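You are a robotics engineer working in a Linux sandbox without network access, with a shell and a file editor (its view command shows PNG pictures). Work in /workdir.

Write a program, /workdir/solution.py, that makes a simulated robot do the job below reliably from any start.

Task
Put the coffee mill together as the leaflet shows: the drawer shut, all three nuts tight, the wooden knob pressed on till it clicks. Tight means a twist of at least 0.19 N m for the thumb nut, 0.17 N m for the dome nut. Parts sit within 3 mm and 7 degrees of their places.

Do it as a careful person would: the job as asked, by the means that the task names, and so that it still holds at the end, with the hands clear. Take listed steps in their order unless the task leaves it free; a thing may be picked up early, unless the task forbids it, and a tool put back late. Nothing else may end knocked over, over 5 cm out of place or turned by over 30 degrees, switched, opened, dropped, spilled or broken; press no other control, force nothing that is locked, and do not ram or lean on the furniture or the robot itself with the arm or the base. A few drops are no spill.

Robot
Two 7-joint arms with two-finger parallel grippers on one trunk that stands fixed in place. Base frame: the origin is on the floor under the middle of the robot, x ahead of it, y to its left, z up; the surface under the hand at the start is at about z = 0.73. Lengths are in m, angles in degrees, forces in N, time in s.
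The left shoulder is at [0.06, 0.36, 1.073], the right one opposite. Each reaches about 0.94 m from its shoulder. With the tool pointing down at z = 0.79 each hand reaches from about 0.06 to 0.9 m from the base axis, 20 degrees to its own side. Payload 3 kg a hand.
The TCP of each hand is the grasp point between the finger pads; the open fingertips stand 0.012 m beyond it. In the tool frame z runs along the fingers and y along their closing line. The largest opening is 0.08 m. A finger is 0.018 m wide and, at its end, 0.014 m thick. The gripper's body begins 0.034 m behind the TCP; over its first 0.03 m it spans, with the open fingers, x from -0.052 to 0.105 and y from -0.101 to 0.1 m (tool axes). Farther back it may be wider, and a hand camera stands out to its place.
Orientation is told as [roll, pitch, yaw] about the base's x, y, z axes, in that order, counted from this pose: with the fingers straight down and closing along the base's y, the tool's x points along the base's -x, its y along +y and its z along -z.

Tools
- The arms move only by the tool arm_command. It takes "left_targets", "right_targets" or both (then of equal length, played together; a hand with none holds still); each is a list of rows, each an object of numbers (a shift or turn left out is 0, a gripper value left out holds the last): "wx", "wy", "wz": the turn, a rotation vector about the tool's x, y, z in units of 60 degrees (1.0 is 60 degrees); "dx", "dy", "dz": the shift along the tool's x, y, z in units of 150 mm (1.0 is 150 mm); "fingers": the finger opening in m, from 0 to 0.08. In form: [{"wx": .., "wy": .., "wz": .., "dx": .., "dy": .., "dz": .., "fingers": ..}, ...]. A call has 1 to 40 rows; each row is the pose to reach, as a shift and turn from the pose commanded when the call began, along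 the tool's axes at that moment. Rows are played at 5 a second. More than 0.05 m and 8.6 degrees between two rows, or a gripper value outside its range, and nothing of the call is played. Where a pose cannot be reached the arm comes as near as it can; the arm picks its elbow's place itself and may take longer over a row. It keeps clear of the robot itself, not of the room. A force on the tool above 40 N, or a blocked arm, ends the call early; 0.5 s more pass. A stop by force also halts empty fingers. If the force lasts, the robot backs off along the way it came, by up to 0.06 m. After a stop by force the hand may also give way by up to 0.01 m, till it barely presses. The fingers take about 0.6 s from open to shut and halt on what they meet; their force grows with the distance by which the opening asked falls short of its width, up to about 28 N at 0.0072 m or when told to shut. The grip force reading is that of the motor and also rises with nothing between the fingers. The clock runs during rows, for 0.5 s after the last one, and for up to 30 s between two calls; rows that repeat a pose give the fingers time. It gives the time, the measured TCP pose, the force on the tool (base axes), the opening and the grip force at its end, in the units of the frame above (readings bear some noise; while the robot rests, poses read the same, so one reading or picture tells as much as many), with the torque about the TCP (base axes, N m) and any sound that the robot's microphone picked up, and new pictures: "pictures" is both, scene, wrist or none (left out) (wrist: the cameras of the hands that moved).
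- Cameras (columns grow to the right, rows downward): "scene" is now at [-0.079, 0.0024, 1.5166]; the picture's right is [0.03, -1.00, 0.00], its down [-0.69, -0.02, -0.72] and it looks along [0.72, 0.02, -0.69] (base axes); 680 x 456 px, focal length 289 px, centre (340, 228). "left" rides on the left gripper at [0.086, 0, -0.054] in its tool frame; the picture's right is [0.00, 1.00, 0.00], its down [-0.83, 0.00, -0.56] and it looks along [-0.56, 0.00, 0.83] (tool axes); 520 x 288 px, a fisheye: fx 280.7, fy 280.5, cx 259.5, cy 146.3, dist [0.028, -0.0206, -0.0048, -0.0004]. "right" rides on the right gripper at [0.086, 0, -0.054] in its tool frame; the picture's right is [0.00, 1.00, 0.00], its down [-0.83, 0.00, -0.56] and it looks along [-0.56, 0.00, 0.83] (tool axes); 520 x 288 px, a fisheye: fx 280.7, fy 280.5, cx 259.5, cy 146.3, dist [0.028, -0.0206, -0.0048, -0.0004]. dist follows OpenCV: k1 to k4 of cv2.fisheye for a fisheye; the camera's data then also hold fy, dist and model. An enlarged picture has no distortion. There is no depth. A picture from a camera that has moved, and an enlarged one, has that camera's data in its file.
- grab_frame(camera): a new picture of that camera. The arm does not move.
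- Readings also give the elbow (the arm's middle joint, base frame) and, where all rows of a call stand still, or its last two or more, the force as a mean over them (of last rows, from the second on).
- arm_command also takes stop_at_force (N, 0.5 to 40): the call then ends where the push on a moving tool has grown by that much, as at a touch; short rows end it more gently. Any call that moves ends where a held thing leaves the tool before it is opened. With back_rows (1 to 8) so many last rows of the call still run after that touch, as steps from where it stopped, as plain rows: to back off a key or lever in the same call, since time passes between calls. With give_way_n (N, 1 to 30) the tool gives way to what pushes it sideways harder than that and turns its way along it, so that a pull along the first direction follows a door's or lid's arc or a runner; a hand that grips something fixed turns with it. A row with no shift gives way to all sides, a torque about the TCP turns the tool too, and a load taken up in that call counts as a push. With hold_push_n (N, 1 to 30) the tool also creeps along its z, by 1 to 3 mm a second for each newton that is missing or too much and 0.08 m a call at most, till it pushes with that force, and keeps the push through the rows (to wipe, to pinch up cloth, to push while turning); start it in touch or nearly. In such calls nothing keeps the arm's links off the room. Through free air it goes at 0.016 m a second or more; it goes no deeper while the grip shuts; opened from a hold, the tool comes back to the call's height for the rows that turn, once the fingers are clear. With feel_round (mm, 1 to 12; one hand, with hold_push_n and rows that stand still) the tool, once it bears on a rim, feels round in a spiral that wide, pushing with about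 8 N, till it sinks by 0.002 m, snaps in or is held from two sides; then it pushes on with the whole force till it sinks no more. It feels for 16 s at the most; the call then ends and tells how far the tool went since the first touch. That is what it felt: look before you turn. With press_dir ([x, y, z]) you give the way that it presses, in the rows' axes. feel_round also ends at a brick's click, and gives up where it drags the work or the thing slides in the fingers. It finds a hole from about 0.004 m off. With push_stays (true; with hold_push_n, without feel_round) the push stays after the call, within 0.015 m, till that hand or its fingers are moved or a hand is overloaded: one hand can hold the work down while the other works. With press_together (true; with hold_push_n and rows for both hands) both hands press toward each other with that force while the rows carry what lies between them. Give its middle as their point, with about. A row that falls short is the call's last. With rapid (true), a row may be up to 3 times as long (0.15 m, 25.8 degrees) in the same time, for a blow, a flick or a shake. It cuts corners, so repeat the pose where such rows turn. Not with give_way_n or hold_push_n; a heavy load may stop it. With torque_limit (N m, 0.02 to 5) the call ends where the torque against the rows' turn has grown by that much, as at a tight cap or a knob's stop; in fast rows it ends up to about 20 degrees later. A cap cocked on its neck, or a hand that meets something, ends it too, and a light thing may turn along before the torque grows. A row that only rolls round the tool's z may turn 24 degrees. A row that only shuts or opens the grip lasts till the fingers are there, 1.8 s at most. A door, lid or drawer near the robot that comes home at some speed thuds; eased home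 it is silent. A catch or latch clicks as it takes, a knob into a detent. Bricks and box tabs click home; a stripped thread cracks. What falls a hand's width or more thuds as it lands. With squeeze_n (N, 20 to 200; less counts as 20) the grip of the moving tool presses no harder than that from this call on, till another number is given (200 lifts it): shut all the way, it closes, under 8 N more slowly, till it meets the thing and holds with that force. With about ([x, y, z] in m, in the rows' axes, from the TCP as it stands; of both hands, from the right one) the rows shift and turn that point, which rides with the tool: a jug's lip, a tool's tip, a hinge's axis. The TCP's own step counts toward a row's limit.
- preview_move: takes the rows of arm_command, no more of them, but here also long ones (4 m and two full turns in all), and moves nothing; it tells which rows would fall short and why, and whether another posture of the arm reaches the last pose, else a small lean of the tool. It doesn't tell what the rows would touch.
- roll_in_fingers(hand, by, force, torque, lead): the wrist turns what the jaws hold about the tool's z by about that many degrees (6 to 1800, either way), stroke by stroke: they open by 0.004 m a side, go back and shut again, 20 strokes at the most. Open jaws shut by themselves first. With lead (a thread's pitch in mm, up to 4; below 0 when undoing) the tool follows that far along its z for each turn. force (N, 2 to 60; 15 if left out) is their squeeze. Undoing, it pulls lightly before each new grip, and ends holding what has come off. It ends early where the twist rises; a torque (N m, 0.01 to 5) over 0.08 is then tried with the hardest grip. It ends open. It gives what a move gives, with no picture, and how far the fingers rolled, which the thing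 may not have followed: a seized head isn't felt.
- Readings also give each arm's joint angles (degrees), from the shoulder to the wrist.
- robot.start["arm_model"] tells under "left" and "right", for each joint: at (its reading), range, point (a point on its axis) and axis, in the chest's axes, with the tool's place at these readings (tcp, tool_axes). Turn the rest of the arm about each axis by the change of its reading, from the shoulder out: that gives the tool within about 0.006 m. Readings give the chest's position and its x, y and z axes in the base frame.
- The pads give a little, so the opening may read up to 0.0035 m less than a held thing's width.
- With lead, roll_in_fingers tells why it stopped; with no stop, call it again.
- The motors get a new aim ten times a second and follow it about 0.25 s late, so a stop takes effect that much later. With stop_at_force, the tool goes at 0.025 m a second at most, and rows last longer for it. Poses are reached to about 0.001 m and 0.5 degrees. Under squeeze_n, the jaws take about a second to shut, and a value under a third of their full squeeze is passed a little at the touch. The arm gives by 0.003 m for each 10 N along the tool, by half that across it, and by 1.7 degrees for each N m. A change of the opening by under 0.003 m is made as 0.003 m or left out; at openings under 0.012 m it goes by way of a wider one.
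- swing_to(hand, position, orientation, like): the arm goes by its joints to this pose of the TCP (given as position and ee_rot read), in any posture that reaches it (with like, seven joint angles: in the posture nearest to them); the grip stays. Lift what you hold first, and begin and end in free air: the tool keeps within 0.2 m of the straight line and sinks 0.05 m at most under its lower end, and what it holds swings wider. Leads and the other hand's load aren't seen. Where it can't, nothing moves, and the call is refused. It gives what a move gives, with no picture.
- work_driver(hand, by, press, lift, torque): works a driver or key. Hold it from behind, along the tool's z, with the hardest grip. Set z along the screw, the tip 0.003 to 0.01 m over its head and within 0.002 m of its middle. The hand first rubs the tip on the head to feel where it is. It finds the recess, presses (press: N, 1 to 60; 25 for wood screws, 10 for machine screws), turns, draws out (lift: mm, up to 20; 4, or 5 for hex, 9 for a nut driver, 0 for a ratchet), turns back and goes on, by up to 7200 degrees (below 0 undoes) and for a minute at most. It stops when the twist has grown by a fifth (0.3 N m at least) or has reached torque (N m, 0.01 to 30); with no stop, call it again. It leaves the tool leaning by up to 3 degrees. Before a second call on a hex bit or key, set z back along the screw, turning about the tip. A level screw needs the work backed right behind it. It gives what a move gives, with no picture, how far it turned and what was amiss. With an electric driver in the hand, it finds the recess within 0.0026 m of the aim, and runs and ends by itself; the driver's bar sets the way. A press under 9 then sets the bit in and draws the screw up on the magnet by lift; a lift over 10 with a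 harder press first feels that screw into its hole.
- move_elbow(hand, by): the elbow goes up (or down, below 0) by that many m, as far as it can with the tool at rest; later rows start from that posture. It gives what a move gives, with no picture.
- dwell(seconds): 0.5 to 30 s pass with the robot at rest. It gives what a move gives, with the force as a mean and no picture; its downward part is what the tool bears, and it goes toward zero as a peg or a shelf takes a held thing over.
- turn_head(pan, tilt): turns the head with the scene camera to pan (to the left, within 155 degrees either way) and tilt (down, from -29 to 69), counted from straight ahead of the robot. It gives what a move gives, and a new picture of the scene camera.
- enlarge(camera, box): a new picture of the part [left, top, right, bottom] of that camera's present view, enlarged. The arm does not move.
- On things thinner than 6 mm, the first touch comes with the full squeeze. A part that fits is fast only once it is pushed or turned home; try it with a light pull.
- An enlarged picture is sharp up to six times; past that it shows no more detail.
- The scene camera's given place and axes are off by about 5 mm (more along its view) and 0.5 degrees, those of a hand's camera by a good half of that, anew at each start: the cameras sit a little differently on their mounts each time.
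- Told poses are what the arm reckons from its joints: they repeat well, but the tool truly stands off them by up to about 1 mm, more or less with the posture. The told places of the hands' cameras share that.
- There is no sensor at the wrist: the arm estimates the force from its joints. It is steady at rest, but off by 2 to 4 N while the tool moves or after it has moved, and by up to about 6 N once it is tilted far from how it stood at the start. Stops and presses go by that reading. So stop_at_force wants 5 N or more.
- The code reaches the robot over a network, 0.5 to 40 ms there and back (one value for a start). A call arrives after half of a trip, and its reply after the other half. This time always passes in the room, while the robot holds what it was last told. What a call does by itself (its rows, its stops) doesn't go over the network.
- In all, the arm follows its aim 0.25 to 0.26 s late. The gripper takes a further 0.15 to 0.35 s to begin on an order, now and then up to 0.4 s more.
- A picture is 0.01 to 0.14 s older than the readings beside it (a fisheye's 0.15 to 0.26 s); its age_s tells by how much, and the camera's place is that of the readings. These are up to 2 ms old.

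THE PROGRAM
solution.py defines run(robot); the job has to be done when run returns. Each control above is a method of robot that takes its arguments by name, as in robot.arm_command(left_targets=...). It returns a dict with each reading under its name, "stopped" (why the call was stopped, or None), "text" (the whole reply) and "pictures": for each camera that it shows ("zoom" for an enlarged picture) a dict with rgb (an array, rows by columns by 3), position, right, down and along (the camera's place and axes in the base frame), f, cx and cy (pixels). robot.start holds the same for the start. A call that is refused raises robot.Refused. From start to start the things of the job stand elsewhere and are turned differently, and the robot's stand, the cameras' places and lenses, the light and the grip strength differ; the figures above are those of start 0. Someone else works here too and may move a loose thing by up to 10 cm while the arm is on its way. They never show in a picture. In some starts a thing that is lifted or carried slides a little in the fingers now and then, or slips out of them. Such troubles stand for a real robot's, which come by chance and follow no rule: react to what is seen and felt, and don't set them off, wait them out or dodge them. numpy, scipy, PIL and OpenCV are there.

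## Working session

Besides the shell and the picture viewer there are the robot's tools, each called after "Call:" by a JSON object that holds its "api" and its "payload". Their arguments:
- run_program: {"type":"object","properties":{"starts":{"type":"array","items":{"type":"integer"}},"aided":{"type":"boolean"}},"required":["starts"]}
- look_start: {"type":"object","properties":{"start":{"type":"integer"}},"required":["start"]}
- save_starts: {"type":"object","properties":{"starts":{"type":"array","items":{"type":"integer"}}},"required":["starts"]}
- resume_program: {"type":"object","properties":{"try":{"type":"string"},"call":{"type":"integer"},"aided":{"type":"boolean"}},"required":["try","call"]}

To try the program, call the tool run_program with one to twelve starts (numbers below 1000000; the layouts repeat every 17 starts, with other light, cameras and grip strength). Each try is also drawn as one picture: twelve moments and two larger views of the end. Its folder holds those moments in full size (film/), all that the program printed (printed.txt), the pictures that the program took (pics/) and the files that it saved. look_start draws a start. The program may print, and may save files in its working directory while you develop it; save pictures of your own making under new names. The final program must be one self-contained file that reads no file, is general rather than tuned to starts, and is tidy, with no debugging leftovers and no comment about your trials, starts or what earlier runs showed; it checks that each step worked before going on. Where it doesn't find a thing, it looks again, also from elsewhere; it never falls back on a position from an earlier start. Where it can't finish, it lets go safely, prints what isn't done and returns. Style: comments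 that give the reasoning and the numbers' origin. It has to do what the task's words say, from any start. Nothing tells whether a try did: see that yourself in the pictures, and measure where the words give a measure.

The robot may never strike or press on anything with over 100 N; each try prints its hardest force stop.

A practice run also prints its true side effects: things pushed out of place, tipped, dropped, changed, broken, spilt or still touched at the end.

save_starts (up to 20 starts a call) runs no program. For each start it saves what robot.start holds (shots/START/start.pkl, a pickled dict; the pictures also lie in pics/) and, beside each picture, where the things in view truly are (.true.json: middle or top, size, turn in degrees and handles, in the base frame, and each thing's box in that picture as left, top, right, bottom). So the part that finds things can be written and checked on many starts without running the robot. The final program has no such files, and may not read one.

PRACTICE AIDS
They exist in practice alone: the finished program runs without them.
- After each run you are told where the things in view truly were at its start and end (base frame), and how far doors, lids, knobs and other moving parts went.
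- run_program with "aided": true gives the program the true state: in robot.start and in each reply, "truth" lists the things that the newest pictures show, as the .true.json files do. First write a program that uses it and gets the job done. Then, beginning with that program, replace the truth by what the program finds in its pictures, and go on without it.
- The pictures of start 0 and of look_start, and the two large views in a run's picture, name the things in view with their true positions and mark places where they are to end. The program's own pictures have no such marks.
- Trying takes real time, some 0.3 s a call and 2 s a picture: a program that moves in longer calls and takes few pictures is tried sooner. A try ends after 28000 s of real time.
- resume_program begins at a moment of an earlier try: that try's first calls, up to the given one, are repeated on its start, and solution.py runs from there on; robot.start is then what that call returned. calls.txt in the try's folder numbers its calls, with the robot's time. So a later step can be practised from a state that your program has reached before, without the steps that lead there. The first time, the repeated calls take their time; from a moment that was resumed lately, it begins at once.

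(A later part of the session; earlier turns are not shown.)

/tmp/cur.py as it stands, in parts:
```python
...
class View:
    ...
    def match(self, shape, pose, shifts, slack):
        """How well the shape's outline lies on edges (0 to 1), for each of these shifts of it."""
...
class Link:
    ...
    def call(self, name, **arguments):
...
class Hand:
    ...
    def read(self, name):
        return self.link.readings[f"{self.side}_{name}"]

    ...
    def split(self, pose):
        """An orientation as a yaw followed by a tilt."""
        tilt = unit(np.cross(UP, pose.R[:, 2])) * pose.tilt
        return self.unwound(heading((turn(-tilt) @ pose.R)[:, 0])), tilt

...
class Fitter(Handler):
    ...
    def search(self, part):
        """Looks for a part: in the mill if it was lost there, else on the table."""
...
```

```bash
cd /workdir; cat > dev/lean.py <<'E'
import re,glob,ast,numpy as np
for f in sorted(glob.glob('/workdir/runs/04[0-8]_start*/printed.txt')):
    t=open(f).read()
    out=[]
    for k in (6,8,11,12,15):
        m=re.search(r'== state %d call.*\n((?:   T .*\n)+)'%k,t)
        if not m: continue
        T={}
        for l in m.group(1).splitlines():
            g=re.match(r'   T (.*?) (\[.*?\]) yaw ([-\d.]+) tilt (\d+)',l)
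            T[g[1]]=(np.array(ast.literal_eval(g[2])),float(g[3]),int(g[4]))
        if 'mill case' not in T: continue
        c,y,_=T['mill case']; a=np.radians(y); R=np.array([[np.cos(a),np.sin(a)],[-np.sin(a),np.cos(a)]])
        s=''
        for n in ('copper hopper',) if k<15 else ('copper hopper','brass bush','dome nut'):
            if n in T:
                d=R@(T[n][0]-c)[:2]*1000; s+=f' {n.split()[-1]}({d[0]:.0f},{d[1]:.0f})t{T[n][2]}'
        out.append(f'{k}:{s}')
    if any(o.startswith('15') for o in out): print(f.split('/')[3],' | '.join(out))
E
python3 dev/lean.py
```

```text
040_start12 15: hopper(0,0)t0 bush(0,-1)t1 nut(0,-3)t2
040_start3 15: hopper(1,0)t0 bush(0,-1)t0 nut(1,-3)t1
044_start2 15: hopper(-0,1)t0 bush(0,0)t1 nut(0,-1)t1
044_start4 15: hopper(0,0)t0 bush(0,-1)t1 nut(0,-2)t2
044_start7 15: hopper(-1,-0)t0 bush(-1,-1)t1 nut(-1,-2)t1
044_start9 15: hopper(1,1)t0 bush(1,0)t1 nut(1,-2)t1
047_start17 15: hopper(-0,1)t0 bush(0,0)t0 nut(0,0)t1
047_start22 15: hopper(-1,-0)t0 bush(-1,-1)t1 nut(-1,-2)t1
047_start27 15: hopper(1,-1)t0 bush(1,-1)t2 nut(1,-2)t1
047_start31 15: hopper(-1,-0)t0 bush(0,0)t0 nut(0,0)t0
047_start33 15: hopper(-0,1)t0 bush(0,0)t1 nut(0,-1)t1
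047_start8 15: hopper(-0,1)t0 bush(0,0)t0 nut(-1,-1)t1
048_start19 15: hopper(-0,1)t0 bush(-0,1)t0 nut(0,0)t0
048_start20 15: hopper(-1,-0)t0 bush(-1,-1)t1 nut(-1,-2)t1
048_start21 15: hopper(0,-1)t0 bush(1,-2)t1 nut(1,-3)t2
048_start24 15: hopper(0,0)t0 bush(-1,-1)t0 nut(-1,-2)t1
048_start26 15: hopper(0,0)t0 bush(0,-1)t0 nut(0,-2)t1
048_start28 15: hopper(0,1)t0 bush(0,1)t0 nut(0,0)t0
048_start29 15: hopper(-0,1)t0 bush(0,0)t1 nut(0,0)t0
048_start30 15: hopper(1,0)t0 bush(1,-1)t2 nut(1,-2)t1
```

```bash
cd /workdir; grep -n "hopper\|^#\|^==" runs/048_start21/printed.txt | cut -c1-170 | sed -n 1,80p; sed -n 1,75p src/20_parts.py
```

```text
1:#0 finding the parts
20:== state 0 call 51 t 100.0 cpu 34
21:#1 setting up the case
35:== state 1 call 91 t 169.2 cpu 44
36:#2 shutting the drawer in the case
51:== state 2 call 137 t 223.9 cpu 49
52:#3 checking the cameras
71:== state 3 call 168 t 279.3 cpu 54
72:#4 fitting the ring burr
88:== state 4 call 202 t 330.4 cpu 56
89:#5 fitting the cone burr
104:== state 5 call 233 t 375.6 cpu 58
105:#6 fitting the hopper
108:  take hopper left t387 (841.52,192.82,780.00 r[0.0, 36.0, 177.14])
109:  fit[66] hopper (841.27,193.05,730.17 r[0.0, 0.0, 177.2]) d[-1.25, 0.23, 0.17] sup[0.9, 0.93, 0.94]
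110:  fit[67] hopper (841.27,193.05,730.17 r[0.0, 0.0, 177.2]) d[-0.26, 0.23, 0.17] sup[0.9, 0.93, 0.94]
111:  fit[68] hopper (841.47,193.04,730.12 r[0.0, 0.0, 177.1]) d[0.2, -0.0, -0.06] sup[0.96]
114:  load[70] hopper seen d [0.47, -0.13, -0.44] [0.01, -0.83, -0.05] [0.91, 0.89, 0.66, 0.68, 0.85] across 0.81   gap 0.0281
116:  lowered hopper: 0.58 above, F [-0.1, 0.0, -0.3]
117:  fit[71] hopper (654.15,30.00,815.08 r[0.0, 0.0, 43.87]) d[0.73, -1.23, 0.68] sup[0.9]
118:   T copper hopper [0.654, 0.03, 0.838] yaw 224.0 tilt 0 [0.815, 0.862]
120:== state 6 call 276 t 446.4 cpu 63
121:#7 tightening the near thumb nut
207:== state 7 call 469 t 843.1 cpu 83
208:#8 tightening the far thumb nut
305:== state 8 call 674 t 1303.1 cpu 115
306:#9 fitting the brass bush
310:  fit[123] hopper (644.31,23.05,814.57 r[0.0, 0.0, 30.04]) d[0.52, 0.44, 0.39] sup[0.9, 0.84]
311:  fit[124] hopper (644.28,23.28,814.63 r[0.0, 0.0, 30.1]) d[0.5, -1.33, 0.44] sup[0.91, 0.91]
326:== state 9 call 715 t 1363.1 cpu 118
327:#10 fitting the setting ring
346:== state 10 call 758 t 1420.1 cpu 121
347:#11 fitting the steel collar
364:== state 11 call 800 t 1476.2 cpu 123
365:#12 fitting the crank
385:== state 12 call 845 t 1536.1 cpu 129
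386:#13 tightening the dome nut
628:== state 13 call 1408 t 2386.4 cpu 151
629:#14 pressing the knob on
652:== state 14 call 1458 t 2469.2 cpu 157
653:#15 checking that the drawer is still shut
659:== state 15 call 1471 t 2483.7 cpu 158
663:   T copper hopper [0.644, 0.023, 0.838] yaw 210.0 tilt 0 [0.815, 0.862]


# ------------------------------------------------------------------ the parts
# Sizes in mm, measured in enlarged pictures. Each frame has its origin in the middle
# of the part's foot, z up, as the part stands on the table and later in the mill.

STUDS = {"near": (-50.0, 50.0), "far": (50.0, -50.0)}  # the case's x runs from front to back
STUD = [(85, 3), (100, 3), (101, 2)]
CRANK_THROW = 92.4
EAR = 70.7  # half the studs' diagonal

CASE = Shape(
    3.0,
    slab(73.5, 0.6, 7, show="b"),
    slab(64.8, 10, 76.5, show="u"),
    slab(69, 76.5, 84.7, show="bt"),
    box(-64.8, 57, -55, 55, 10, 54, cut=True, show="tu", sides=[0, 3]),
    bore(21.9, 76.5, 85.1, rims=[1]),
    *(Round(STUD, at, rims=[2]) for at in STUDS.values()))

# The drawer's origin is behind its front panel, x pointing into the case.
DRAWER = Shape(
    2.5,
    box(0, 114.1, -54.35, 54.35, 0, 38, sides=[0, 1, 2]),
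    box(-7.9, 0, -58.8, 58.8, 0, 45.5),
    box(0, 109.1, -49.35, 49.35, 4, 38, cut=True, show="t", sides=[0, 1, 2]),
    Round([(0, 4.7), (9, 4.7), (9, 8.6), (16.6, 8.6)], rims=[], frame=Pose([-7.9, 0, 23.4], turn([0, -90, 0]))))

RING_BURR = Shape(1.5, Round([(0, 21), (16, 21), (16, 26.85), (24, 26.85)], rims=[0, 3]), bore(17.8, 0, 24, rims=[1]))

CONE_BURR = Shape(
    1.0,
    Round([(0, 15.2), (4, 15.2), (25.5, 8), (25.5, 5), (95, 5), (96, 4.1)], rims=[0, 2]),
    Round([(96, 3.6), (103.3, 3.6)], rims=[], outline=False),
    Round([(103.3, 2.5), (113, 2.5), (114, 1.5)], rims=[2]))
# The square for the crank, near the top of the cone burr's spindle.
SQUARE = Shape(0.35, slab(3.1, 96, 102.8), Round([(102.8, 2.5), (114, 2.5)], rims=[], outline=False))

# The hopper's x runs along the bridge, its y along the ears.
HOPPER = Shape(
    1.5,
    Round([(0, 34), (9, 34), (9, 24.7), (20, 32.6), (24, 33.8), (42, 39.1)], rims=[0, 1, 5]),
    Round([(12, 20), (42, 36.45)], cut=True, rims=[1]),
    box(-10.9, 10.9, -EAR, EAR, 0, 4.9, show="bt", sides=[1, 3]),
    *(Round([(0, 10.9), (4.9, 10.9)], (0, y), rims=[]) for y in (-EAR, EAR)),
    *(bore(3.5, 0, 4.9, at=(0, y), rims=[1]) for y in (-EAR, EAR)),
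    Prism([(-38.4, -6), (-3, -15.2), (3, -15.2), (38.4, -6), (38.4, 6), (3, 15.2), (-3, 15.2), (-38.4, 6)],
          42, 47, show="t"),
    bore(8.05, 42, 47, rims=[1]))

THUMB_NUT = Shape(0.8, Round([(0, 6.6), (12.4, 6.6), (12.4, 12.1), (21.7, 12.1)], rims=[0, 2, 3]))
BUSH = Shape(0.8, Round([(0, 7.25), (5, 7.25), (5, 11), (13, 11)], rims=[0, 2, 3]), bore(5.27, 0, 13, rims=[1]))
SETTING_RING = Shape(1.0, Round([(0, 17.1), (8, 17.1)]), bore(5.27, 0, 8, rims=[1]))
COLLAR = Shape(0.7, Round([(0, 8.9), (9.8, 8.9)]), bore(5.27, 0, 10, rims=[1]))

# The crank's origin is under its square hole, the pin toward -y.
CRANK = Shape(
    1.2,
    Round([(0, 10.4), (8.3, 10.4)], rims=[]),
    Prism([(-9.3, -5.5), (-5.7, -97), (-2.9, -100.7), (2.9, -100.7), (5.7, -97), (9.3, -5.5)],
          0, 8.3, show="bt", sides=range(5)),
    slab(3.43, 0, 8.3, cut=True, show="t"),
    Round([(8.3, 3.9), (25, 3.9), (26.3, 2.8)], (0, -CRANK_THROW), rims=[2]))

DOME_NUT = Shape(0.8, Round([(0, 8), (7.8, 8), (7.8, 12.3), (17.6, 12.3), (21.5, 7.1), (23, 2)], rims=[0, 2, 3]))
KNOB = Shape(1.0, Round([(0.3, 8.75), (8, 8.75), (12, 9.5), (17, 11.4), (22, 13.3), (27, 14.2), (32, 13.8),
                         (36, 12.3), (39, 9), (40, 4)], rims=[0]))


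def gripper_shape(gap):
    """Palm and fingers in the hand's frame, a little oversize: they only serve to mask what they hide."""
    half = gap / 2 / MM - 0.5
    fingers = [box(-11, 11, *sorted((side * half, side * (half + thick))), low, high)
               for side in (1, -1) for thick, low, high in ((16, -13, 8), (28, 8, 34))]
    return Shape(8.0, box(-20, 20, -101, 101, 33, 60), *fingers)
```

```bash
cd /workdir; cat > dev/lean2.py <<'E'
import re,glob,ast,numpy as np
def fits(seg,name):
    return [(np.array(list(map(float,m[:3]))),float(m[3])) for m in re.findall(r'fit\[\d+\] %s \(([-\d.]+),([-\d.]+),([-\d.]+) r\[[-\d.]+, [-\d.]+, ([-\d.]+)\]'%name,seg)]
def rel(h,c):
    a=np.radians(c[1]); R=np.array([[np.cos(a),np.sin(a)],[-np.sin(a),np.cos(a)]]); d=R@(h[0]-c[0])[:2]
    return f'({d[0]:5.1f},{d[1]:5.1f}) yaw {(h[1]-c[1]-45+90)%180-90:5.1f}'
for f in sorted(glob.glob('/workdir/runs/04[0-8]_start*/printed.txt')):
    t=open(f).read()
    if '== state 15' not in t or '#6 ' not in t: continue
    seg=lambda k:t[t.find('\n#%d '%k):t.find('\n#%d '%(k+1))]
    try:
        a=rel(fits(seg(6),'hopper')[-1],fits(seg(6),'case')[-1])
        s=seg(9); s=s[:s.find('take')]
        b=rel(fits(s,'hopper')[-1],fits(s,'case')[-1])
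        s=seg(12); s=s[:s.find('take')]
        c=rel(fits(s,'cone')[-1],fits(s,'case')[-1])[:13]
        d=rel(fits(seg(14),'crank')[0],fits(seg(14),'case')[0])[:13]
    except IndexError: continue
    print(f.split('/')[3].ljust(12),'set',a,'| after nuts',b,'| spindle',c,'| crank hub',d)
E
python3 dev/lean2.py
```

```text
040_start3   set (  0.4,  0.1) yaw   0.0 | after nuts (  1.2,  0.1) yaw  -0.1 | spindle (  0.3, -0.0) | crank hub (  0.1, -1.5)
044_start2   set ( -0.0,  1.6) yaw   0.1 | after nuts (  0.4,  0.9) yaw   0.1 | spindle (  0.0,  0.4) | crank hub (  0.6, -0.1)
044_start4   set (  0.1, -0.1) yaw  -0.1 | after nuts (  0.4, -0.2) yaw  -0.1 | spindle (  0.6,  0.1) | crank hub (  0.3, -2.0)
044_start9   set (  0.2,  0.2) yaw   0.0 | after nuts (  0.7,  0.5) yaw   0.1 | spindle (  0.9,  0.9) | crank hub (  1.7, -0.3)
047_start17  set (  0.0,  0.9) yaw  -0.1 | after nuts (  0.2,  0.7) yaw   0.1 | spindle ( -0.2,  0.5) | crank hub (  0.6, -0.2)
047_start22  set ( -0.5,  0.4) yaw  -0.4 | after nuts (  0.1,  0.7) yaw  -0.2 | spindle (  0.1,  0.2) | crank hub ( -0.1, -0.7)
047_start27  set (  0.7,  0.3) yaw  -0.1 | after nuts (  1.2, -0.1) yaw  -0.0 | spindle ( -0.3, -0.9) | crank hub (  1.7, -1.1)
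047_start31  set ( -0.1,  0.6) yaw  -0.2 | after nuts ( -0.5,  0.3) yaw  -0.1 | spindle ( -0.2,  0.1) | crank hub (  0.4, -0.0)
047_start33  set ( -0.2,  0.2) yaw  -0.1 | after nuts (  0.3,  0.2) yaw   0.0 | spindle (  0.5,  0.2) | crank hub (  0.8, -1.1)
047_start8   set ( -0.3,  0.6) yaw  -0.3 | after nuts (  0.3,  0.5) yaw  -0.0 | spindle (  0.1, -0.0) | crank hub (  0.7, -0.2)
048_start19  set ( -0.5,  0.6) yaw  -0.1 | after nuts ( -0.1,  0.7) yaw   0.1 | spindle (  0.5,  0.5) | crank hub (  0.3,  0.6)
048_start20  set ( -0.4,  0.4) yaw  -0.3 | after nuts ( -0.0,  0.3) yaw  -0.2 | spindle (  0.4,  0.1) | crank hub ( -0.4, -0.9)
048_start21  set (  0.7, -0.5) yaw  -0.1 | after nuts (  0.8, -0.6) yaw   0.1 | spindle (  0.1, -0.2) | crank hub (  0.7, -2.1)
048_start26  set (  0.5,  0.8) yaw  -0.3 | after nuts (  0.4,  0.5) yaw   0.0 | spindle (  0.4,  0.5) | crank hub (  1.1, -0.5)
048_start28  set ( -0.0,  0.3) yaw  -0.1 | after nuts ( -0.0,  0.6) yaw   0.1 | spindle (  0.3,  0.7) | crank hub ( -0.3,  0.5)
048_start30  set ( -0.0,  0.4) yaw  -0.0 | after nuts (  1.4, -0.5) yaw   0.2 | spindle (  0.9,  0.7) | crank hub (  1.1, -1.4)
```

```bash
cd /workdir; cat src/00_head.py src/50_hand.py
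```

```text
"""Puts the coffee mill together, step by step as its leaflet shows.

The fits are close (some tenths of a mm), the cameras give no depth and they sit some mm off
their told places. So every part has a solid model whose edges are fitted to enlarged pictures
of the hands' cameras, mostly from two sides, after the same fit has found how each camera sits.
Each part is measured just before it is gripped, looked at again in the fingers, lowered with a
force stop and checked in its seat. A step that goes wrong raises Trouble: the hands set down
what they hold, look for what has gone astray and do the step again.

Lengths are in m unless said otherwise, angles in degrees, forces in N.
"""

import cv2
import numpy as np
from scipy.spatial.transform import Rotation

MM = 0.001
UP = np.array([0.0, 0.0, 1.0])


# ------------------------------------------------------------------ the hands
# A hand's frame is the tool's turned upside down: at the TCP, x away from the
# camera, y along the closing line, z up the fingers. Upright, it is the base's frame yawed.

TO_TOOL = np.array([-1.0, 1.0, -1.0])
# From shoulder to wrist the arm is 0.719 m long; it moves finely only short of that.
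STRETCH, FULL_STRETCH = 0.695, 0.712
WIDE = 0.08  # the jaws' largest opening


class Trouble(Exception):
    """Something did not go as planned."""


class Astray(Trouble):
    """A part is not where it was believed to be."""

    def __init__(self, part):
        super().__init__(f"the {part.name} was not where it should be")
        self.part = part


def lattice(x0, x1, y0, y1, z0, z1, step=14):
    """Points in a box (mm), near enough to each other that no part fits between them."""
    spans = (x0, x1), (y0, y1), (z0, z1)
    return grid(*(np.linspace(a, b, int(np.ceil(abs(b - a) / step)) + 1) for a, b in spans)) * MM


# The palm, the box on its front, the camera, the wrist and its bulge, as the other hand's camera sees them.
HAND_BODY = np.vstack([lattice(-20, 20, -101, 101, 34, 34), lattice(-26, 26, -101, 101, 62, 114, 26),
                       lattice(28, 52, -20, 20, 44, 84, 20), lattice(-108, -70, -14, 14, 42, 84, 21),
                       lattice(-48, 48, -48, 48, 110, 210, 32), lattice(-33, 33, -92, -70, 115, 155, 22)])


def hand_points(gap):
    half = gap / 2 / MM
    fingers = [lattice(-10, 10, side * half, side * (half + thick), low, high)
               for side in (1, -1) for thick, low, high in ((14, -12, 8), (26, 20, 34))]
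    return np.vstack([HAND_BODY, *fingers])


class Link:
    """The robot, with its latest readings and what it has heard."""

    def __init__(self, robot):
        self.robot, self.readings, self.sounds = robot, robot.start, ""

    def call(self, name, **arguments):
        try:
            reply = getattr(self.robot, name)(**arguments)
        except self.robot.Refused as refusal:
            raise Trouble(f"the robot refused a call ({refusal})") from None
        if "clock" in reply:
            self.readings = reply
        self.sounds += str(reply.get("heard") or "")
        return reply


def stance(point, yaw, lean=0.0):
    """A hand's pose; lean tips the fingers forward, away from the camera."""
    return Pose(point, yawed(yaw) @ turn([0, -lean, 0]))


class Hand:
    def __init__(self, link, side):
        self.link, self.side = link, side
        self.outward = 1 if side == "left" else -1
        self.shoulder = np.array([0.06, 0.36 * self.outward, 1.073])
        picture = link.robot.start["pictures"][side]
        self.lens = picture
        self.eye = self.told_eye = self.pose.inverse() @ told_camera(picture)
        self.aim = self.pose  # the pose last commanded, from which rows are counted
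        self.part = self.grip = self.held = None  # what it holds, how, and that part's pose in the hand's frame

    def read(self, name):
        return self.link.readings[f"{self.side}_{name}"]

    @property
    def pose(self):
        return Pose(self.read("position"), Rotation.from_euler("xyz", self.read("ee_rot"), degrees=True).as_matrix())

    @property
    def gap(self):
        return self.read("finger_gap")

    @property
    def load(self):
        return self.pose @ self.held

    def bearing(self, pose, above=0.0):
        """The hand's pose that has its load at this pose, or so many mm above it."""
        return (pose @ self.held.inverse()).raised(above * MM)

    def unwound(self, yaw):
        """The yaw within the full turn whose middle is that of the last joint, 70 degrees inward."""
        middle = -70 * self.outward
        return middle + wrap(yaw - middle)

    def split(self, pose):
        """An orientation as a yaw followed by a tilt."""
        tilt = unit(np.cross(UP, pose.R[:, 2])) * pose.tilt
        return self.unwound(heading((turn(-tilt) @ pose.R)[:, 0])), tilt

    def wrist(self, pose, bend=0.0):
        """The middle of the wrist: 207 mm up the tool, and 88 mm off it toward the forearm (see arm_model).

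        bend: how high over the shoulder the forearm's line passes; 0 with the arm stretched.
        """
        way = pose.local(self.shoulder + bend * UP) * [1, 1, 0]
        return pose.at(0.207 * UP + 0.088 * unit(way))

    def bends_to(self, pose, spare):
        """Whether the wrist takes a pose with the elbow up, with 11 degrees and so many more to spare.

        Where it does not, the arm swings its elbow aside, and there is a wall at the table's right end, at y = -0.6.
        """
        span = self.wrist(pose) - self.shoulder
        ahead, length = unit(span * [1, 1, 0]), min(np.linalg.norm(span), 0.719)
        # Forearm (0.393 m) and upper arm (0.327 m) make a triangle with the span; the elbow's crook adds 12 degrees.
        dip = np.arccos((0.393 ** 2 - 0.327 ** 2 + length ** 2) / (2 * 0.393 * length)) - np.arcsin(span[2] / length)
        dip, down = np.degrees(dip) + 12, np.degrees(np.arctan2(pose.R[2, 2], -pose.R[:, 2] @ ahead))
        slope = np.radians(min(dip, down - 20))
        roll = heading(ahead) - self.split(pose)[0]
        roll += wrap(heading((np.cos(slope) * ahead - np.sin(slope) * UP) @ pose.R) - roll)
        # The sixth joint lifts the fingers 33 degrees over the forearm's line; the seventh rolls from -119 to 209.
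        return down > dip - 22 + spare and abs(roll * self.outward - 44) < 152 - spare

    def reaches(self, pose, stretch=STRETCH, spare=0):
        """Whether the arm takes a pose, and keeps away from the wall and from the other hand's parking place."""
        wrist = self.wrist(pose)
        return (np.linalg.norm(wrist - self.shoulder) < stretch and wrist[1] > -0.45 + 2 * spare * MM
                and pose.p[1] * self.outward > -0.16 and self.bends_to(pose, spare))

    def between(self, start, goal, stride):
        """Poses from start to goal, within a row's limits: 50 mm and 8.6 degrees, or 24 of pure roll."""
        (yaw0, tilt0), (yaw1, tilt1) = self.split(start), self.split(goal)
        swing = np.hypot(yaw1 - yaw0, np.linalg.norm(tilt1 - tilt0))
        shift = np.linalg.norm(goal.p - start.p)
        rolls = shift < 1e-9 and max(start.tilt, goal.tilt) < 1e-4
        # A stop acts 0.25 s late and the arm gives 3 mm for 10 N: sinking 12 mm a row, a hit stays under 90 N.
        sink = (start.p[2] - goal.p[2]) / (12 * MM)
        count = int(np.ceil(max(shift / stride, sink, swing / (20 if rolls else 7.5)) - 1e-6))
        return [Pose(start.p + s * (goal.p - start.p),
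                     turn(tilt0 + s * (tilt1 - tilt0)) @ yawed(yaw0 + s * (yaw1 - yaw0)))
                for s in np.arange(1, count + 1) / count]

    def rows(self, poses, fingers=None):
        back, rows = self.aim.inverse(), []
        for pose in poses:
            step = back @ pose
            values = np.r_[step.p * TO_TOOL / 0.15, turn_vector(step.R) * TO_TOOL / 60]
            rows.append(dict(zip(("dx", "dy", "dz", "wx", "wy", "wz"), map(float, values))))
            if fingers is not None:
                rows[-1]["fingers"] = min(float(fingers), WIDE)
        return rows

    def go(self, *goals, stride=40 * MM, rest=0, fingers=None, **options):
        """Through the goals, then `rest` rows at the last one. Tells whether nothing stopped it."""
        poses, start = [], self.aim
        for goal in goals:
            poses += self.between(start, goal, stride)
            start = goal
        poses += [start] * rest
        while poses:
            batch, poses = poses[:40], poses[40:]
            reply = self.link.call("arm_command", **{self.side + "_targets": self.rows(batch, fingers)}, **options)
            self.aim = batch[-1]
            # A stop, a pose out of reach and a steady push all leave the aim where the hand is.
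            if reply["stopped"] or "hold_push_n" in options or self.miss(self.aim)[0] > 6 * MM:
                self.aim = self.pose
            if self.part and (self.gap < 1.5 * MM or "left the tool" in (reply["stopped"] or "")):
                raise Astray(self.unload())
            if reply["stopped"]:
                return False
        return True

    def raise_elbow(self):
        """Turns of the wrist walk the elbow sideways bit by bit, and there is a wall on the right."""
        ahead = unit((self.wrist(self.pose) - self.shoulder) * [1, 1, 0])
        if abs(np.cross(ahead, self.read("elbow") - self.shoulder)[2]) > 55 * MM:
            self.link.call("move_elbow", hand=self.side, by=0.2)

    def unload(self):
        part, self.part = self.part, None
        part.pose, part.held = self.load, False
        return part

    def trim(self, goal, point=(0, 0, 0), within=0.3 * MM):
        """Brings a point of the hand (given in its frame) to where the goal puts it, seen from above.

        The joints stick and then slip past their aim by a few tenths of a mm, so only
        part of the error is taken out at a time.
        """
        for _ in range(5):
            error = self.pose.at(point) - goal.at(point)
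            if flat(error) < within:
                break
            self.aim = self.aim.shifted(0.6 * error * [1, 1, 0])
            if not self.go(goal, rest=1):
                break

    def set_fingers(self, gap, rows=5, **options):
        return self.go(rest=rows, fingers=gap, **options)

    def miss(self, goal):
        """How far the hand is from a pose: m and degrees."""
        return (float(np.linalg.norm(goal.p - self.pose.p)),
                float(np.linalg.norm(turn_vector(goal.R @ self.pose.R.T))))

    def fisheye(self, points):
        seen = (self.pose @ self.eye).local(points)
        aside = np.linalg.norm(seen[:, :2], axis=1, keepdims=True)
        angle = np.minimum(np.arctan2(aside, seen[:, 2:]), 1.2)
        angle = angle * np.polyval([*self.lens["dist"][::-1], 1], angle ** 2)
        lens = self.lens
        return [lens["cx"], lens["cy"]] + [lens["f"], lens["fy"]] * angle * seen[:, :2] / np.maximum(aside, 1e-9)

    def look(self, middle, radius, screens=()):
        """An enlarged view of a ball of space. The hand must have rested: pictures lag by 0.26 s."""
        size = np.array(self.lens["rgb"].shape[1::-1])
        pixel = self.fisheye(np.array([middle]))[0]
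        # Past six times (a box of 48 pixels) an enlargement gains nothing.
        half = np.clip(self.lens["f"] * radius / np.linalg.norm(middle - self.pose.at(self.eye.p)), 24, 190)
        pixel = np.clip(pixel, 12, size - 12)
        corners = np.clip([pixel - half, pixel + half], 0, size).round().astype(int)
        picture = self.link.call("enlarge", camera=self.side, box=corners.ravel().tolist())["pictures"]["zoom"]
        # The camera's axes come with more digits than the hand's angles.
        hand = Pose(self.pose.p, told_camera(picture).R @ self.told_eye.R.T)
        own = [(gripper_shape(self.gap), Pose())] + ([(self.part.shape, self.held)] if self.part else [])
        return View(picture, hand @ self.eye, [*screens, *((shape, hand @ pose) for shape, pose in own)])
```

```bash
cd /workdir; cat src/60_bench.py
```

```text
# ------------------------------------------------------------------ the bench

TABLE_FRONT = 0.53  # x of its edge
FOUND = 0.4  # merit from which a part counts as seen in a plan
FAR_LEANS = (0, 15, -20, -35, -46)  # for merely moving a part; at -46 the arm reaches farthest
AT_EASE = 25  # degrees more to spare in the wrist where it leans far to the side, which is reckoned less exactly


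class Hold:
    """A way to take a part: the TCP's place in its frame, its width there and how much wider the jaws open (mm).

    across: the hand's yaws in the part's frame (None if any will do).
    """

    def __init__(self, point, width, spare=16, across=None):
        self.point, self.across = np.array(point) * MM, across
        self.width, self.opening = width * MM, (width + spare) * MM


class Grip:
    """A hand's pose on a hold, in the part's frame."""

    def __init__(self, hand, hold, pose):
        self.hand, self.hold, self.pose = hand, hold, pose


class Part:
    """holds: the first serves to fit it, with the hand at one of the leans; the others only to move it.

    cover: the share of its picture that has its material's hue (upright steel faces mirror the table).
    falls: the tilts at which its profile lets it lie; waist: how far from its foot (mm) it is then taken.
    """

    def __init__(self, name, shape, material, *holds, leans=(0,), cover=0.7, falls=(), waist=0):
        self.name, self.shape, self.holds, self.leans = name, shape, holds, leans
        self.material, self.cover, self.waist = material, cover, waist * MM * UP
        tilted = [Pose(R=turn([0, tilt, 0])) for tilt in falls]
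        self.rests = [Pose()] + [pose.raised(-pose.at(shape.hull)[:, 2].min()) for pose in tilted]
        self.base = self.place = None  # once it is in the mill, its place is counted from the case
        self.goal = None  # where it is let go in the mill, counted likewise
        self.lost = True  # its pose, if it has one, is then only the last that was known
        self.doubtful = False  # whether it may have fallen over
        self.held = self.done = False

    @property
    def pose(self):
        return self.base.pose @ self.place if self.base else self.place

    @pose.setter
    def pose(self, pose):
        self.place = self.base.pose.inverse() @ pose if self.base else pose

    def rest_on(self, base, pose):
        self.base = base
        self.pose = pose

    @property
    def middle(self):
        return self.pose.at(self.shape.middle)

    @property
    def top(self):
        return float(self.pose.at(self.shape.hull)[:, 2].max())

    @property
    def fallen(self):
        return self.pose.tilt > 30


def headroom(points, floor=TABLE):
    """How far the points keep above the table, or before its edge."""
    return float(np.maximum(points[:, 2] - floor, TABLE_FRONT - points[:, 0]).min())


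def off_the_table(pose):
    """A hand's pose, raised if need be: leaning, a corner of a fingertip or of its body hangs lower than the tips did."""
    return pose.raised(max(0, 1.5 * MM - headroom(pose.at(hand_points(0))), 4 * MM - headroom(pose.at(HAND_BODY))))


def room(points, things):
    """The least distance from the points to a thing (shape, pose); 0.1 m if it is more."""
    low, high, least = points.min(axis=0), points.max(axis=0), 0.1
    for shape, pose in things:
        middle = pose.at(shape.middle)
        if np.linalg.norm(middle - np.clip(middle, low, high)) < shape.radius + least:
            least = min(least, shape.distance(pose.local(points)))
    return least


def apart(shape, pose, things):
    """The least distance between a shape and the things."""
    return min([room(pose.at(shape.hull), things)] + [room(at.at(other.hull), [(shape, pose)]) for other, at in things])


def hand_room(hand, poses, points, things):
    """The least room round these points of a hand, and round its forearm, at these poses."""
    wrists = np.array([hand.wrist(pose, bend) for pose in poses for bend in (0, 0.8)])
    forearm = np.vstack([wrists + along * unit(hand.shoulder - wrists) for along in (0, 0.06, 0.12, 0.18)])
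    return min(room(np.vstack([pose.at(points) for pose in poses]), things), room(forearm, things) - 0.06)


def find_grips(hand, part, pose, things, fitting=True):
    """The grips that a hand has on a part at this pose, the best first: to fit it, or just to move it."""
    found = []
    for hold in [] if pose.tilt > 30 else part.holds[:1] if fitting else part.holds:
        radial = heading(pose.p - hand.shoulder)
        yaws = radial + np.arange(0, 360, 15) if hold.across is None else pose.yaw + np.array(hold.across)
        points = hand_points(hold.opening)
        for lean, yaw in grid(part.leans if fitting else FAR_LEANS, yaws):
            grip = off_the_table(stance(pose.at(hold.point), yaw, lean))
            if not hand.reaches(grip) and not fitting:  # the last 6 mm are won with the fingertips
                grip = grip @ Pose(6 * MM * UP * (hold.width > 0.02))
            if hand.reaches(grip, STRETCH if fitting else FULL_STRETCH):
                free = hand_room(hand, [grip, grip.raised(30 * MM)], points, things)
                strain = abs(wrap(yaw + 25 * hand.outward)) * 0.02 + abs(lean) * 0.1 + 8 * (not hand.reaches(grip))
                if free > 4 * MM:
                    found.append((strain - min(free / MM, 15), Grip(hand, hold, pose.inverse() @ grip)))
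    return [grip for _, grip in sorted(found, key=lambda row: row[0])]


def fallen_grips(hand, part, pose, things, leans, spare=0):
    """The grips that a hand has on a part that has fallen to this pose, with the jaws closing across its axis."""
    hold = part.holds[0]
    yaws = np.arange(0, 360, 30) if pose.tilt > 135 else heading(pose.R[:, 2]) + np.array([0, 180])
    for lean, yaw in grid(leans, yaws):
        grip = off_the_table(stance(pose.at(part.waist), yaw, lean))
        if (hand.reaches(grip, FULL_STRETCH, spare) and room(grip.at(HAND_BODY), [(part.shape, pose)]) > 2 * MM
                and hand_room(hand, [grip, grip.raised(30 * MM)], hand_points(hold.opening), things) > 4 * MM):
            yield Grip(hand, hold, pose.inverse() @ grip)


def ways_up(hand, part, pose, things):
    """The ways for a hand to tip a fallen part onto its foot, or from its head onto its side, as (grip, pose).

    The hand leans as far one way as the table allows, and then the other; the part rocks over the last 15 degrees.
    """
    height = TABLE + max(part.waist[2], 22 * MM)
    most = max(lean for lean in range(0, 54, 2) if headroom(stance([1, 0, height], 0, lean).at(HAND_BODY)) > 4 * MM)
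    goal = 90 * (pose.tilt > 135)
    for grip in fallen_grips(hand, part, pose, things, (-50, -42, -30), AT_EASE):
        there = pose @ grip.pose
        tipped = stance(there.p, there.yaw, min(most, pose.tilt - goal - there.tilt)) @ grip.pose.inverse()
        if abs(tipped.tilt - goal) < 15:
            tipped = tipped.raised(-headroom(tipped.at(part.shape.hull)))
            yield grip, off_the_table(tipped @ grip.pose) @ grip.pose.inverse()


class Bench:
    """Where the parts are, and the ways between them."""

    def __init__(self):
        # The fingertips end 12 mm under the TCP: 1.5 mm over the table, or 1 mm over a shoulder.
        # The case is taken between its bore and its right side, the drawer by its left wall.
        self.case = Part("case", CASE, WOOD, Hold((0, -44.5, 89), 49, 11, [0]))
        self.drawer = Part("drawer", DRAWER, WOOD, Hold((28, 51.85, 36), 5, across=[0]), leans=(15,))
        self.ring_burr = Part("ring burr", RING_BURR, STEEL, Hold((0, 0, 29.5), 53.7), falls=(70, 180), waist=22)
        self.cone_burr = Part("cone burr", CONE_BURR, STEEL, Hold((0, 0, 88), 10), cover=0.08, falls=(96.6, 90), waist=62)
        # The spindle comes up 42 mm over the hopper's grip: only a leaning palm lets it pass.
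        self.hopper = Part("hopper", HOPPER, WOOD, Hold((0, 0, 50), 30.4, 6, [0, 180]), leans=(-36,))
        self.thumb_nuts = [Part("thumb nut", THUMB_NUT, BRASS, Hold((0, 0, 19), 24), falls=(66, 90, 180), waist=18)
                           for _ in STUDS]
        self.bush = Part("brass bush", BUSH, BRASS, Hold((0, 0, 19), 22), falls=(53, 90, 180), waist=12)
        self.setting_ring = Part("setting ring", SETTING_RING, STEEL, Hold((0, 0, 13.5), 34))
        self.collar = Part("steel collar", COLLAR, STEEL, Hold((0, 0, 13.5), 18), falls=(90,), waist=9)
        self.crank = Part("crank", CRANK, STEEL, Hold((0, -22, 13.5), 17.6, across=[90]), Hold((0, -CRANK_THROW, 25), 7.8))
        self.dome_nut = Part("dome nut", DOME_NUT, STEEL, Hold((0, 0, 15), 24.4), falls=(61, 90, 151, 180), waist=15)
        self.knob = Part("wooden knob", KNOB, WOOD, Hold((0, 0, 30), 28.2), falls=(82,), waist=27)
        self.parts = [self.case, self.drawer, self.ring_burr, self.cone_burr, self.hopper, *self.thumb_nuts,
                      self.bush, self.setting_ring, self.collar, self.crank, self.dome_nut, self.knob]
        self.site = None  # where the case is to stand

    def standing(self, *skip):
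        return [part for part in self.parts if not (part.lost or part.held or part in skip)]

    def things(self, *skip):
        return [(part.shape, part.pose) for part in self.standing(*skip)]

    def identify(self, plans, fallen):
        """Finds the lost parts in the plans, the large ones first; also on their sides if they may have fallen."""
        missing = [part for part in self.parts if part.lost]
        groups = [[part] for part in missing if not part.shape.round] + [[part for part in missing if part.shape.round]]
        for group in groups:
            sightings, riders = [], [part for part in self.parts if part.base in group]
            for plan in plans:
                plan.screen(self.things(*riders))
                for shape, part in {part.shape: part for part in group}.items():
                    for rest in part.rests if fallen else part.rests[:1]:
                        sightings += [(merit, shape, pose, plan) for merit, pose in plan.seek(part, rest)]
                if len(group) == 1 and any(row[0] > 0.75 for row in sightings):
                    break

            def votes(sighting):  # small parts can pass for one another in one view, but not in two
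                _, shape, pose, _ = sighting
                same = [row for row in sightings if row[1] is shape and flat(row[2].p - pose.p) < 14 * MM
                        and row[2].R[:, 2] @ pose.R[:, 2] > 0.95]
                return sighting[0] + shape.round * sum(
                    max([0] + [row[0] for row in same if row[3] is plan]) for plan in plans if plan is not sighting[3])

            for merit, shape, pose, _ in sorted(sightings, key=lambda row: (-round(votes(row), 3), -row[0])):
                for part in group:
                    if merit > FOUND and part.shape is shape and part.lost and apart(shape, pose, self.things(*riders)) > -3 * MM:
                        part.pose, part.lost, part.doubtful = pose, False, fallen and len(part.rests) > 1

    def confirm(self, plans, reach):
        """Fits the loose parts to the plans anew; those that are no longer there are lost.

        A lost part is taken back only on better evidence, and not at all if it can fall over.
        """
        for part in self.parts:
            if part.pose and not (part.base or part.held or part.lost and part.rests[1:]):
                for plan in plans:
                    plan.screen(self.things(part))
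                rated = [plan.rate(part, part.pose, reach) for plan in plans if plan.shows(part.shape, part.pose)]
                if rated:
                    merit, pose = max(rated, key=lambda row: row[0])
                    part.lost = merit < FOUND + 0.2 * part.lost
                    if not part.lost:
                        part.pose = pose

    def free_round(self, hand, poses, gap):
        """The least room round a hand and its load at these poses. A lost part may stand anywhere."""
        points = hand_points(gap)
        if hand.part:
            points = np.vstack([points, hand.held.at(hand.part.shape.hull)])
        floor = max([TABLE] + [part.top for part in self.parts if part.lost and part.pose])
        return min(hand_room(hand, poses, points, self.things()), *(headroom(pose.at(points), floor) for pose in poses))

    def travel(self, hand, goal, rest=0, fingers=None):
        """Up, across and down, no higher than it takes to pass 15 mm clear of everything."""
        gap = max(hand.gap, fingers or 0)

        def clear(poses, level):
            return self.free_round(hand, [pose.raised(level - pose.p[2]) for pose in poses], gap) > 15 * MM

        way = [hand.aim, *hand.between(hand.aim, goal.raised(hand.aim.p[2] - goal.p[2]), 20 * MM)]
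        levels = max(hand.aim.p[2], goal.p[2]) + np.arange(0, 0.25, 0.015)
        level = next((level for level in levels if clear(way, level)), levels[-1])
        path = [way[0].raised(level - way[0].p[2]), goal.raised(level - goal.p[2]), goal]
        # A load goes slowly and stays low till it has to rise, so that it comes to no harm if it is dropped.
        for k in range(len(way) - 1 if hand.part else 0, 0, -1):
            path[0] = way[k].raised(level - way[k].p[2])
            while level - 0.015 >= hand.aim.p[2] and clear(way[:k + 1], level - 0.015):
                level -= 0.015
            path[:0] = [way[k - 1].raised(level - way[k].p[2]), way[k].raised(level - way[k].p[2])]
        if path[0].p[2] > hand.aim.p[2] + 0.1 * MM and not hand.go(path[0]):
            raise Trouble("a hand met something on its way up")
        hand.raise_elbow()
        stride = (20 if hand.part else 40) * MM
        for poses in path[1:], [goal]:  # after a wide turn of the wrist the arm may need a second go
            if not hand.go(*poses, stride=stride, rest=rest, fingers=fingers):
                break
            if hand.miss(goal)[0] < 6 * MM:
                return
            if hand.miss(goal)[0] > 20 * MM:
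                break
        raise Trouble("a hand did not get where it was sent")

    def park(self, hand):
        """Takes a hand to its own side; one with a load stays low over the table."""
        home = stance([0.48, 0.33 * hand.outward, 1.0], 0)
        if hand.part:
            home = Pose([0.62, 0.33 * hand.outward, TABLE + 0.1], hand.aim.R)
        if hand.miss(home)[0] > 0.01:
            self.travel(hand, home)

    # The case stands at the limit of both arms' reach, so it is first brought to a site near
    # the table's front edge, square to the robot; the drawer then comes in from over that edge.

    def in_the_way(self, part, site, hands):
        """Whether a part has to be moved before the mill grows at the site."""
        if apart(part.shape, part.pose, [(CASE, site), (DRAWER, site.shifted([-0.19, 0, 0]))]) < 12 * MM:
            return True
        things = self.things(part, self.case, self.drawer)
        now, then = (any(find_grips(hand, part, part.pose, things + mill, False) for hand in hands)
                     for mill in ([], self.mill_at(site, part)))
        return now and not then

    def mill_at(self, site, part):
        """The bulk of the mill by the time that a part's turn comes."""
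        later = self.parts.index(part) > self.parts.index(self.cone_burr)
        return [(CASE, site)] + [(CONE_BURR, site.raised(0.063))] * later

    def choose_site(self, hands):
        """The site that asks for the fewest parts to be moved."""
        costs = []
        for x, y in grid(TABLE_FRONT + np.array([0.1, 0.12, 0.14]), np.arange(-0.04, 0.101, 0.01)):
            site, cost = upright([x, y, TABLE]), 3 * abs(y - 0.03) + 3 * abs(x - 0.65)
            for part in self.standing(self.case, self.drawer):
                if flat(part.middle - site.p) < 0.24:
                    things = self.things(part, self.case, self.drawer) + self.mill_at(site, part)
                    gap = apart(part.shape, part.pose, [(CASE, site)])
                    cost += gap < 12 * MM or not any(find_grips(hand, part, part.pose, things) for hand in hands)
                    cost += 5 * max(0, 0.06 - gap)
            costs.append((cost, site))
        return min(costs, key=lambda row: row[0])[1]

    def free_spot(self, part, grip, good=None, pose=None, shun=(), margin=35 * MM):
        """The nearest place where this grip can set a part down, and that is `good(pose, things)` for what comes next.

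        pose: how it is to rest there, if not as it does now. shun: more things to keep away from.
        """
        others, hand, pose = self.things(part), grip.hand, pose or part.pose
        things = others + ([] if self.case.done or not self.site else self.mill_at(self.site, self.knob))
        middle, points = pose.at(part.shape.middle) * [1, 1, 0], hand_points(grip.hold.opening)
        # A long part is set square to the robot, which is how its holds are easiest to reach.
        turns = sorted(range(-135, 181, 45), key=abs) if part.shape.round else np.array([0, 25, -25]) - pose.yaw
        spots = grid(np.arange(0.57, 0.78, 0.02), np.arange(-0.38, 0.381, 0.02), [0])
        for spot in sorted(spots, key=lambda spot: flat(spot - middle)):
            for there in (upright(spot, angle) @ pose.shifted(-middle) for angle in turns):
                held = there @ grip.pose
                if (there.at(part.shape.hull)[:, 0].min() > TABLE_FRONT + 0.025
                        and hand.reaches(held, spare=AT_EASE * part.fallen)
                        and apart(part.shape, there, [*things, *shun]) > margin
                        and hand_room(hand, [held, held.raised(0.03)], points, others) > 0.01
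                        and (not good or good(there, things))):
                    return there
        return None
```

```bash
cd /workdir; cat dev/mk.sh; echo ----; cat dev/x15.py; echo ----; cat dev/x21.py; echo ----; grep -n "^def \|^class " dev/dbg.py; grep "== state 5" runs/048_start{21,30,20,24}/printed.txt
```

```text
#!/bin/bash
# mk.sh EXPERIMENT : builds solution.py from the modules, the helpers and an experiment
cd /workdir; cat src/[0-8]*.py dev/dbg.py "$@" > solution.py; python3 -m py_compile solution.py
----
def run(robot):
    KEEP[0]=0; play(Job(robot))
----
def topple(J,part,hand):
    J.take(part,J.grip_for(part,hand))
    up=hand.aim.raised(0.012 if part is not J.bench.cone_burr else 0.0)
    for lean in (-45,45,-35,35):
        t=up@stance([0,0,0],0,lean)
        if hand.reaches(t) and J.bench.free_round(hand,[t],WIDE)>0.003: break
    else: t=up
    hand.go(t,rest=2); hand.unload(); hand.set_fingers(min(WIDE,hand.gap+0.04),6); hand.go(hand.aim.raised(0.06),rest=4)
    shot(J.link,'scene',[200,130,500,330],'toppled'); hand.look(part.pose.p,0.1); print('TOPPLED',part.name,'lean',lean); tshort(part.name)
def regain(J,part,hand):
    first=[1]
    def step():
        if first: first.pop(); raise Astray(part)
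        J.take(part,J.grip_for(part,hand)); J.put_back(hand)
    try: J.attempt(step); SUM.append('OK '+part.name)
    except Exception as e:
        import traceback; print(traceback.format_exc()[-600:]); SUM.append('FAILED '+part.name+repr(e)); attempt(J.withdraw)
    tshort(part.name)
def run(robot):
    KEEP[0]=0; J=Job(robot); B=J.bench
    if not _play(J,0,2): return
    REC[0]=1
    L=[(B.cone_burr,J.right),(B.thumb_nuts[0],J.left),(B.knob,J.right),(B.dome_nut,J.right),(B.bush,J.right),(B.collar,J.right),(B.thumb_nuts[1],J.left)]
    k=int(abs(robot.start['left_position'][0])*1e4)%7
    for i in range(3):
        part,hand=L[(k+2*i)%7]
        print(f'#{20+i} topple',part.name)
        try: J.attempt(lambda:topple(J,part,hand))
        except Trouble as e: print('no topple',e); continue
        save_state(J,f't{i}')
        regain(J,part,hand)
    print(' '*3000); print('SUMMARY',' '.join(SUM))
----
5:def true_pose(t):
8:def truth(link,name,k=0):
11:def tsay(link,*names):
14:def ps(p): return f"({p.p[0]*1000:.2f},{p.p[1]*1000:.2f},{p.p[2]*1000:.2f} r{np.round(Rotation.from_matrix(p.R).as_euler('xyz',degrees=True),2).tolist()})"
15:def say(h,tag='',goal=None):
19:def extra(h):
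23:def draw(v,items,tag=''):
30:def shot(link,cam,box=None,tag=''):
37:def fit_shape(views,shape,pose,spread,reach,mount_spread=(0,)*6):
47:def go(self,*a,**k):
52:def from_truth(job):
58:def pk(p): return None if p is None else (p.p,p.R)
59:def upk(t): return None if t is None else Pose(*t)
60:def save_state(job,tag):
65:def call(self,name,**k):
68:def load_state(robot,cls,path):
84:def check_load(self,h):
94:def attempt(f):
99:def raise_elbow(self):
105:def call(self,name,**k):
113:def tshort(*names):
118:def lower(self,hand,*way):
124:def take(self,part,grip,**k):
128:def survey(self,near=None):
142:def travel(self,hand,goal,*a,**k):
148:def recover(self,trouble):
155:def play(J,first=0,last=99):
160:def _play(J,first=0,last=99):
171:def screw_down(self,hand,nut,foot,z,yaw,gauge):
182:def look(self,*a,**k):
runs/048_start21/printed.txt:== state 5 call 233 t 375.6 cpu 58
runs/048_start30/printed.txt:== state 5 call 228 t 375.0 cpu 68
runs/048_start20/printed.txt:== state 5 call 236 t 389.1 cpu 67
runs/048_start24/printed.txt:== state 5 call 229 t 368.2 cpu 55
```

```bash
cd /workdir; sed -n 56,84p dev/dbg.py; sed -n 150,192p dev/dbg.py; cat dev/x19.py | head -20
```

```text
        t=truth(job.link,nm,k)
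        if t: p.pose=true_pose(t); p.lost=False
def pk(p): return None if p is None else (p.p,p.R)
def upk(t): return None if t is None else Pose(*t)
def save_state(job,tag):
    P=job.bench.parts
    st=dict(parts=[(pk(p.place),p.held,p.base is not None,p.done) for p in P],more=[(p.lost,pk(p.goal)) for p in P],hands=[(pk(h.eye),pk(h.aim),P.index(h.part) if h.part else None,pk(h.held),h.lens,pk(h.told_eye),h.grip and (P.index(h.part) if h.part else None,pk(h.grip.pose))) for h in job.hands],calls=CALLS[0],site=pk(job.bench.site))
    pickle.dump(st,open(f'state_{tag}.pkl','wb')); print('== state',tag,'call',CALLS[0],'t',job.link.readings['clock'],f'cpu {time.process_time():.0f}')
CALLS=[0]; _call=Link.call
def call(self,name,**k):
    CALLS[0]+=1; return _call(self,name,**k)
Link.call=call
def load_state(robot,cls,path):
    st=pickle.load(open(path,'rb')); CALLS[0]=st['calls']
    robot.start=dict(robot.start); pics={}
    for s,h in zip(('left','right'),st['hands']): pics[s]=h[4]
    robot.start['pictures']=pics
    job=cls(robot)
    for p,(a,b,c,d) in zip(job.bench.parts,st['parts']): p.place,p.held,p.base,p.done=upk(a),b,job.bench.case if c else None,d
    job.bench.site=upk(st['site'])
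    for k,p in enumerate(job.bench.parts):
        p.lost,p.goal=(st['more'][k][0],upk(st['more'][k][1])) if 'more' in st else (p.place is None,p.place if p.base else None)
    for h,(e,a,l,s,_,te,g) in zip(job.hands,st['hands']):
        h.told_eye,h.eye,h.aim,h.held=upk(te),upk(e),upk(a),upk(s); h.part=None if l is None else job.bench.parts[l]
        if h.part: h.grip=Grip(h,h.part.holds[0],upk(g[1]) if isinstance(g,tuple) else h.held.inverse())
    return job

_inh=Handler.check_load
def check_load(self,h):
    SUM.append(f'[{trouble}]')
    if isinstance(trouble,Astray): tshort(TRUE.get(trouble.part.name,trouble.part.name))
    _recover(self,trouble)
Job.recover=recover
SUM=[]
def play(J,first=0,last=99):
    r=_play(J,first,last)
    if r and last>15: J.withdraw()
    shot(J.link,'scene',[250,150,430,300],'end'); tshort()
    print(' '*3000); print('SUMMARY',r,' '.join(SUM))
def _play(J,first=0,last=99):
    import traceback
    for k,(name,part,*step) in enumerate(J.steps()):
        if first<=k<=last:
            print(f'#{k} {name}'); SUM.append(f"#{k}:{J.link.readings['clock']:.0f}")
            try: J.attempt(*step)
            except Exception as e: print(traceback.format_exc()[-900:]); SUM.append(repr(e)); shot(J.link,'scene',[200,130,500,330],'fail'); return False
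            if part: part.done=True; tshort(TRUE.get(part.name,part.name),*(['mill case'] if part.base else []))
            save_state(J,str(k))
    return True
_sd=Fitter.screw_down
def screw_down(self,hand,nut,foot,z,yaw,gauge):
    def g():
        v0=VERB[0]; VERB[0]=0
        try: r=gauge()
        finally: VERB[0]=v0
        T=min(TRUTH.get(nut.name,[]),key=lambda t:flat(np.array(t['centre'])-foot),default=None); C=TRUTH.get('mill case')
        print(f"  gauge {r:.2f} yaw {hand.pose.yaw:.0f} gap {hand.gap*1000:.1f} Tz {hand.read('ft_torque')[2]}",*([f"nut {T['yaw']:.0f} z {T['foot_top_z'][0]} case {C[0]['yaw']+90:.1f}"] if T and C else []),f"sup {LAST[-1][0].support[0]:.2f}" if nut is not self.bench.dome_nut else f"{self.right.read('mean force')}"+(f" crank {TRUTH['crank'][0]['yaw']+90} tilt {TRUTH['crank'][0]['tilt']} {TRUTH['cone burr'][0]['tilt']}" if TRUTH else ''))
        return r
    return _sd(self,hand,nut,foot,z,yaw,g)
Fitter.screw_down=screw_down
REC=[0]; _look=Hand.look
def look(self,*a,**k):
    v=_look(self,*a,**k)
    if REC[0]: pickle.dump((cv2.imencode('.png',v.rgb)[1],pk(v.camera),v.f,v.centre,[(NAMES.get(id(a)),pk(b)) for a,b in v.screens],self.gap,pk(self.pose)),open(f'r{CALLS[0]:04d}.pkl','wb'))
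    return v
Hand.look=look
def run(robot):
    J=Job(robot); h=J.left
    J.bench.park(J.right)
    def tell(tag):
        say(h,tag); print('    aim',ps(h.aim),h.read('joint angles')); extra(h)
    a=stance([0.5886,0.0948,0.9746],45,-36); b=stance([0.7159,-0.0325,0.9746],45,-36)
    h.go(a,rest=2); tell('a')
    h.go(b,rest=4); tell('b')
    h.go(h.aim.raised(0.03),stride=10*MM); tell('up')
    h.go(h.aim.raised(0.015)); tell('up')
    h.go(a.raised(h.aim.p[2]-a.p[2]),a,rest=4); tell('back')
    h.go(a,rest=4); tell('back')
    h.go(b,rest=4); tell('b')
    h.go(h.aim.raised(0.03),stride=10*MM); tell('up')
    h.aim=h.pose
    h.go(h.aim.shifted(0.04*unit(h.shoulder-h.wrist(h.aim))),stride=10*MM); tell('in')
    r=h.link.call('arm_command',left_targets=h.rows([h.aim]*4)); print(r['text'])
```

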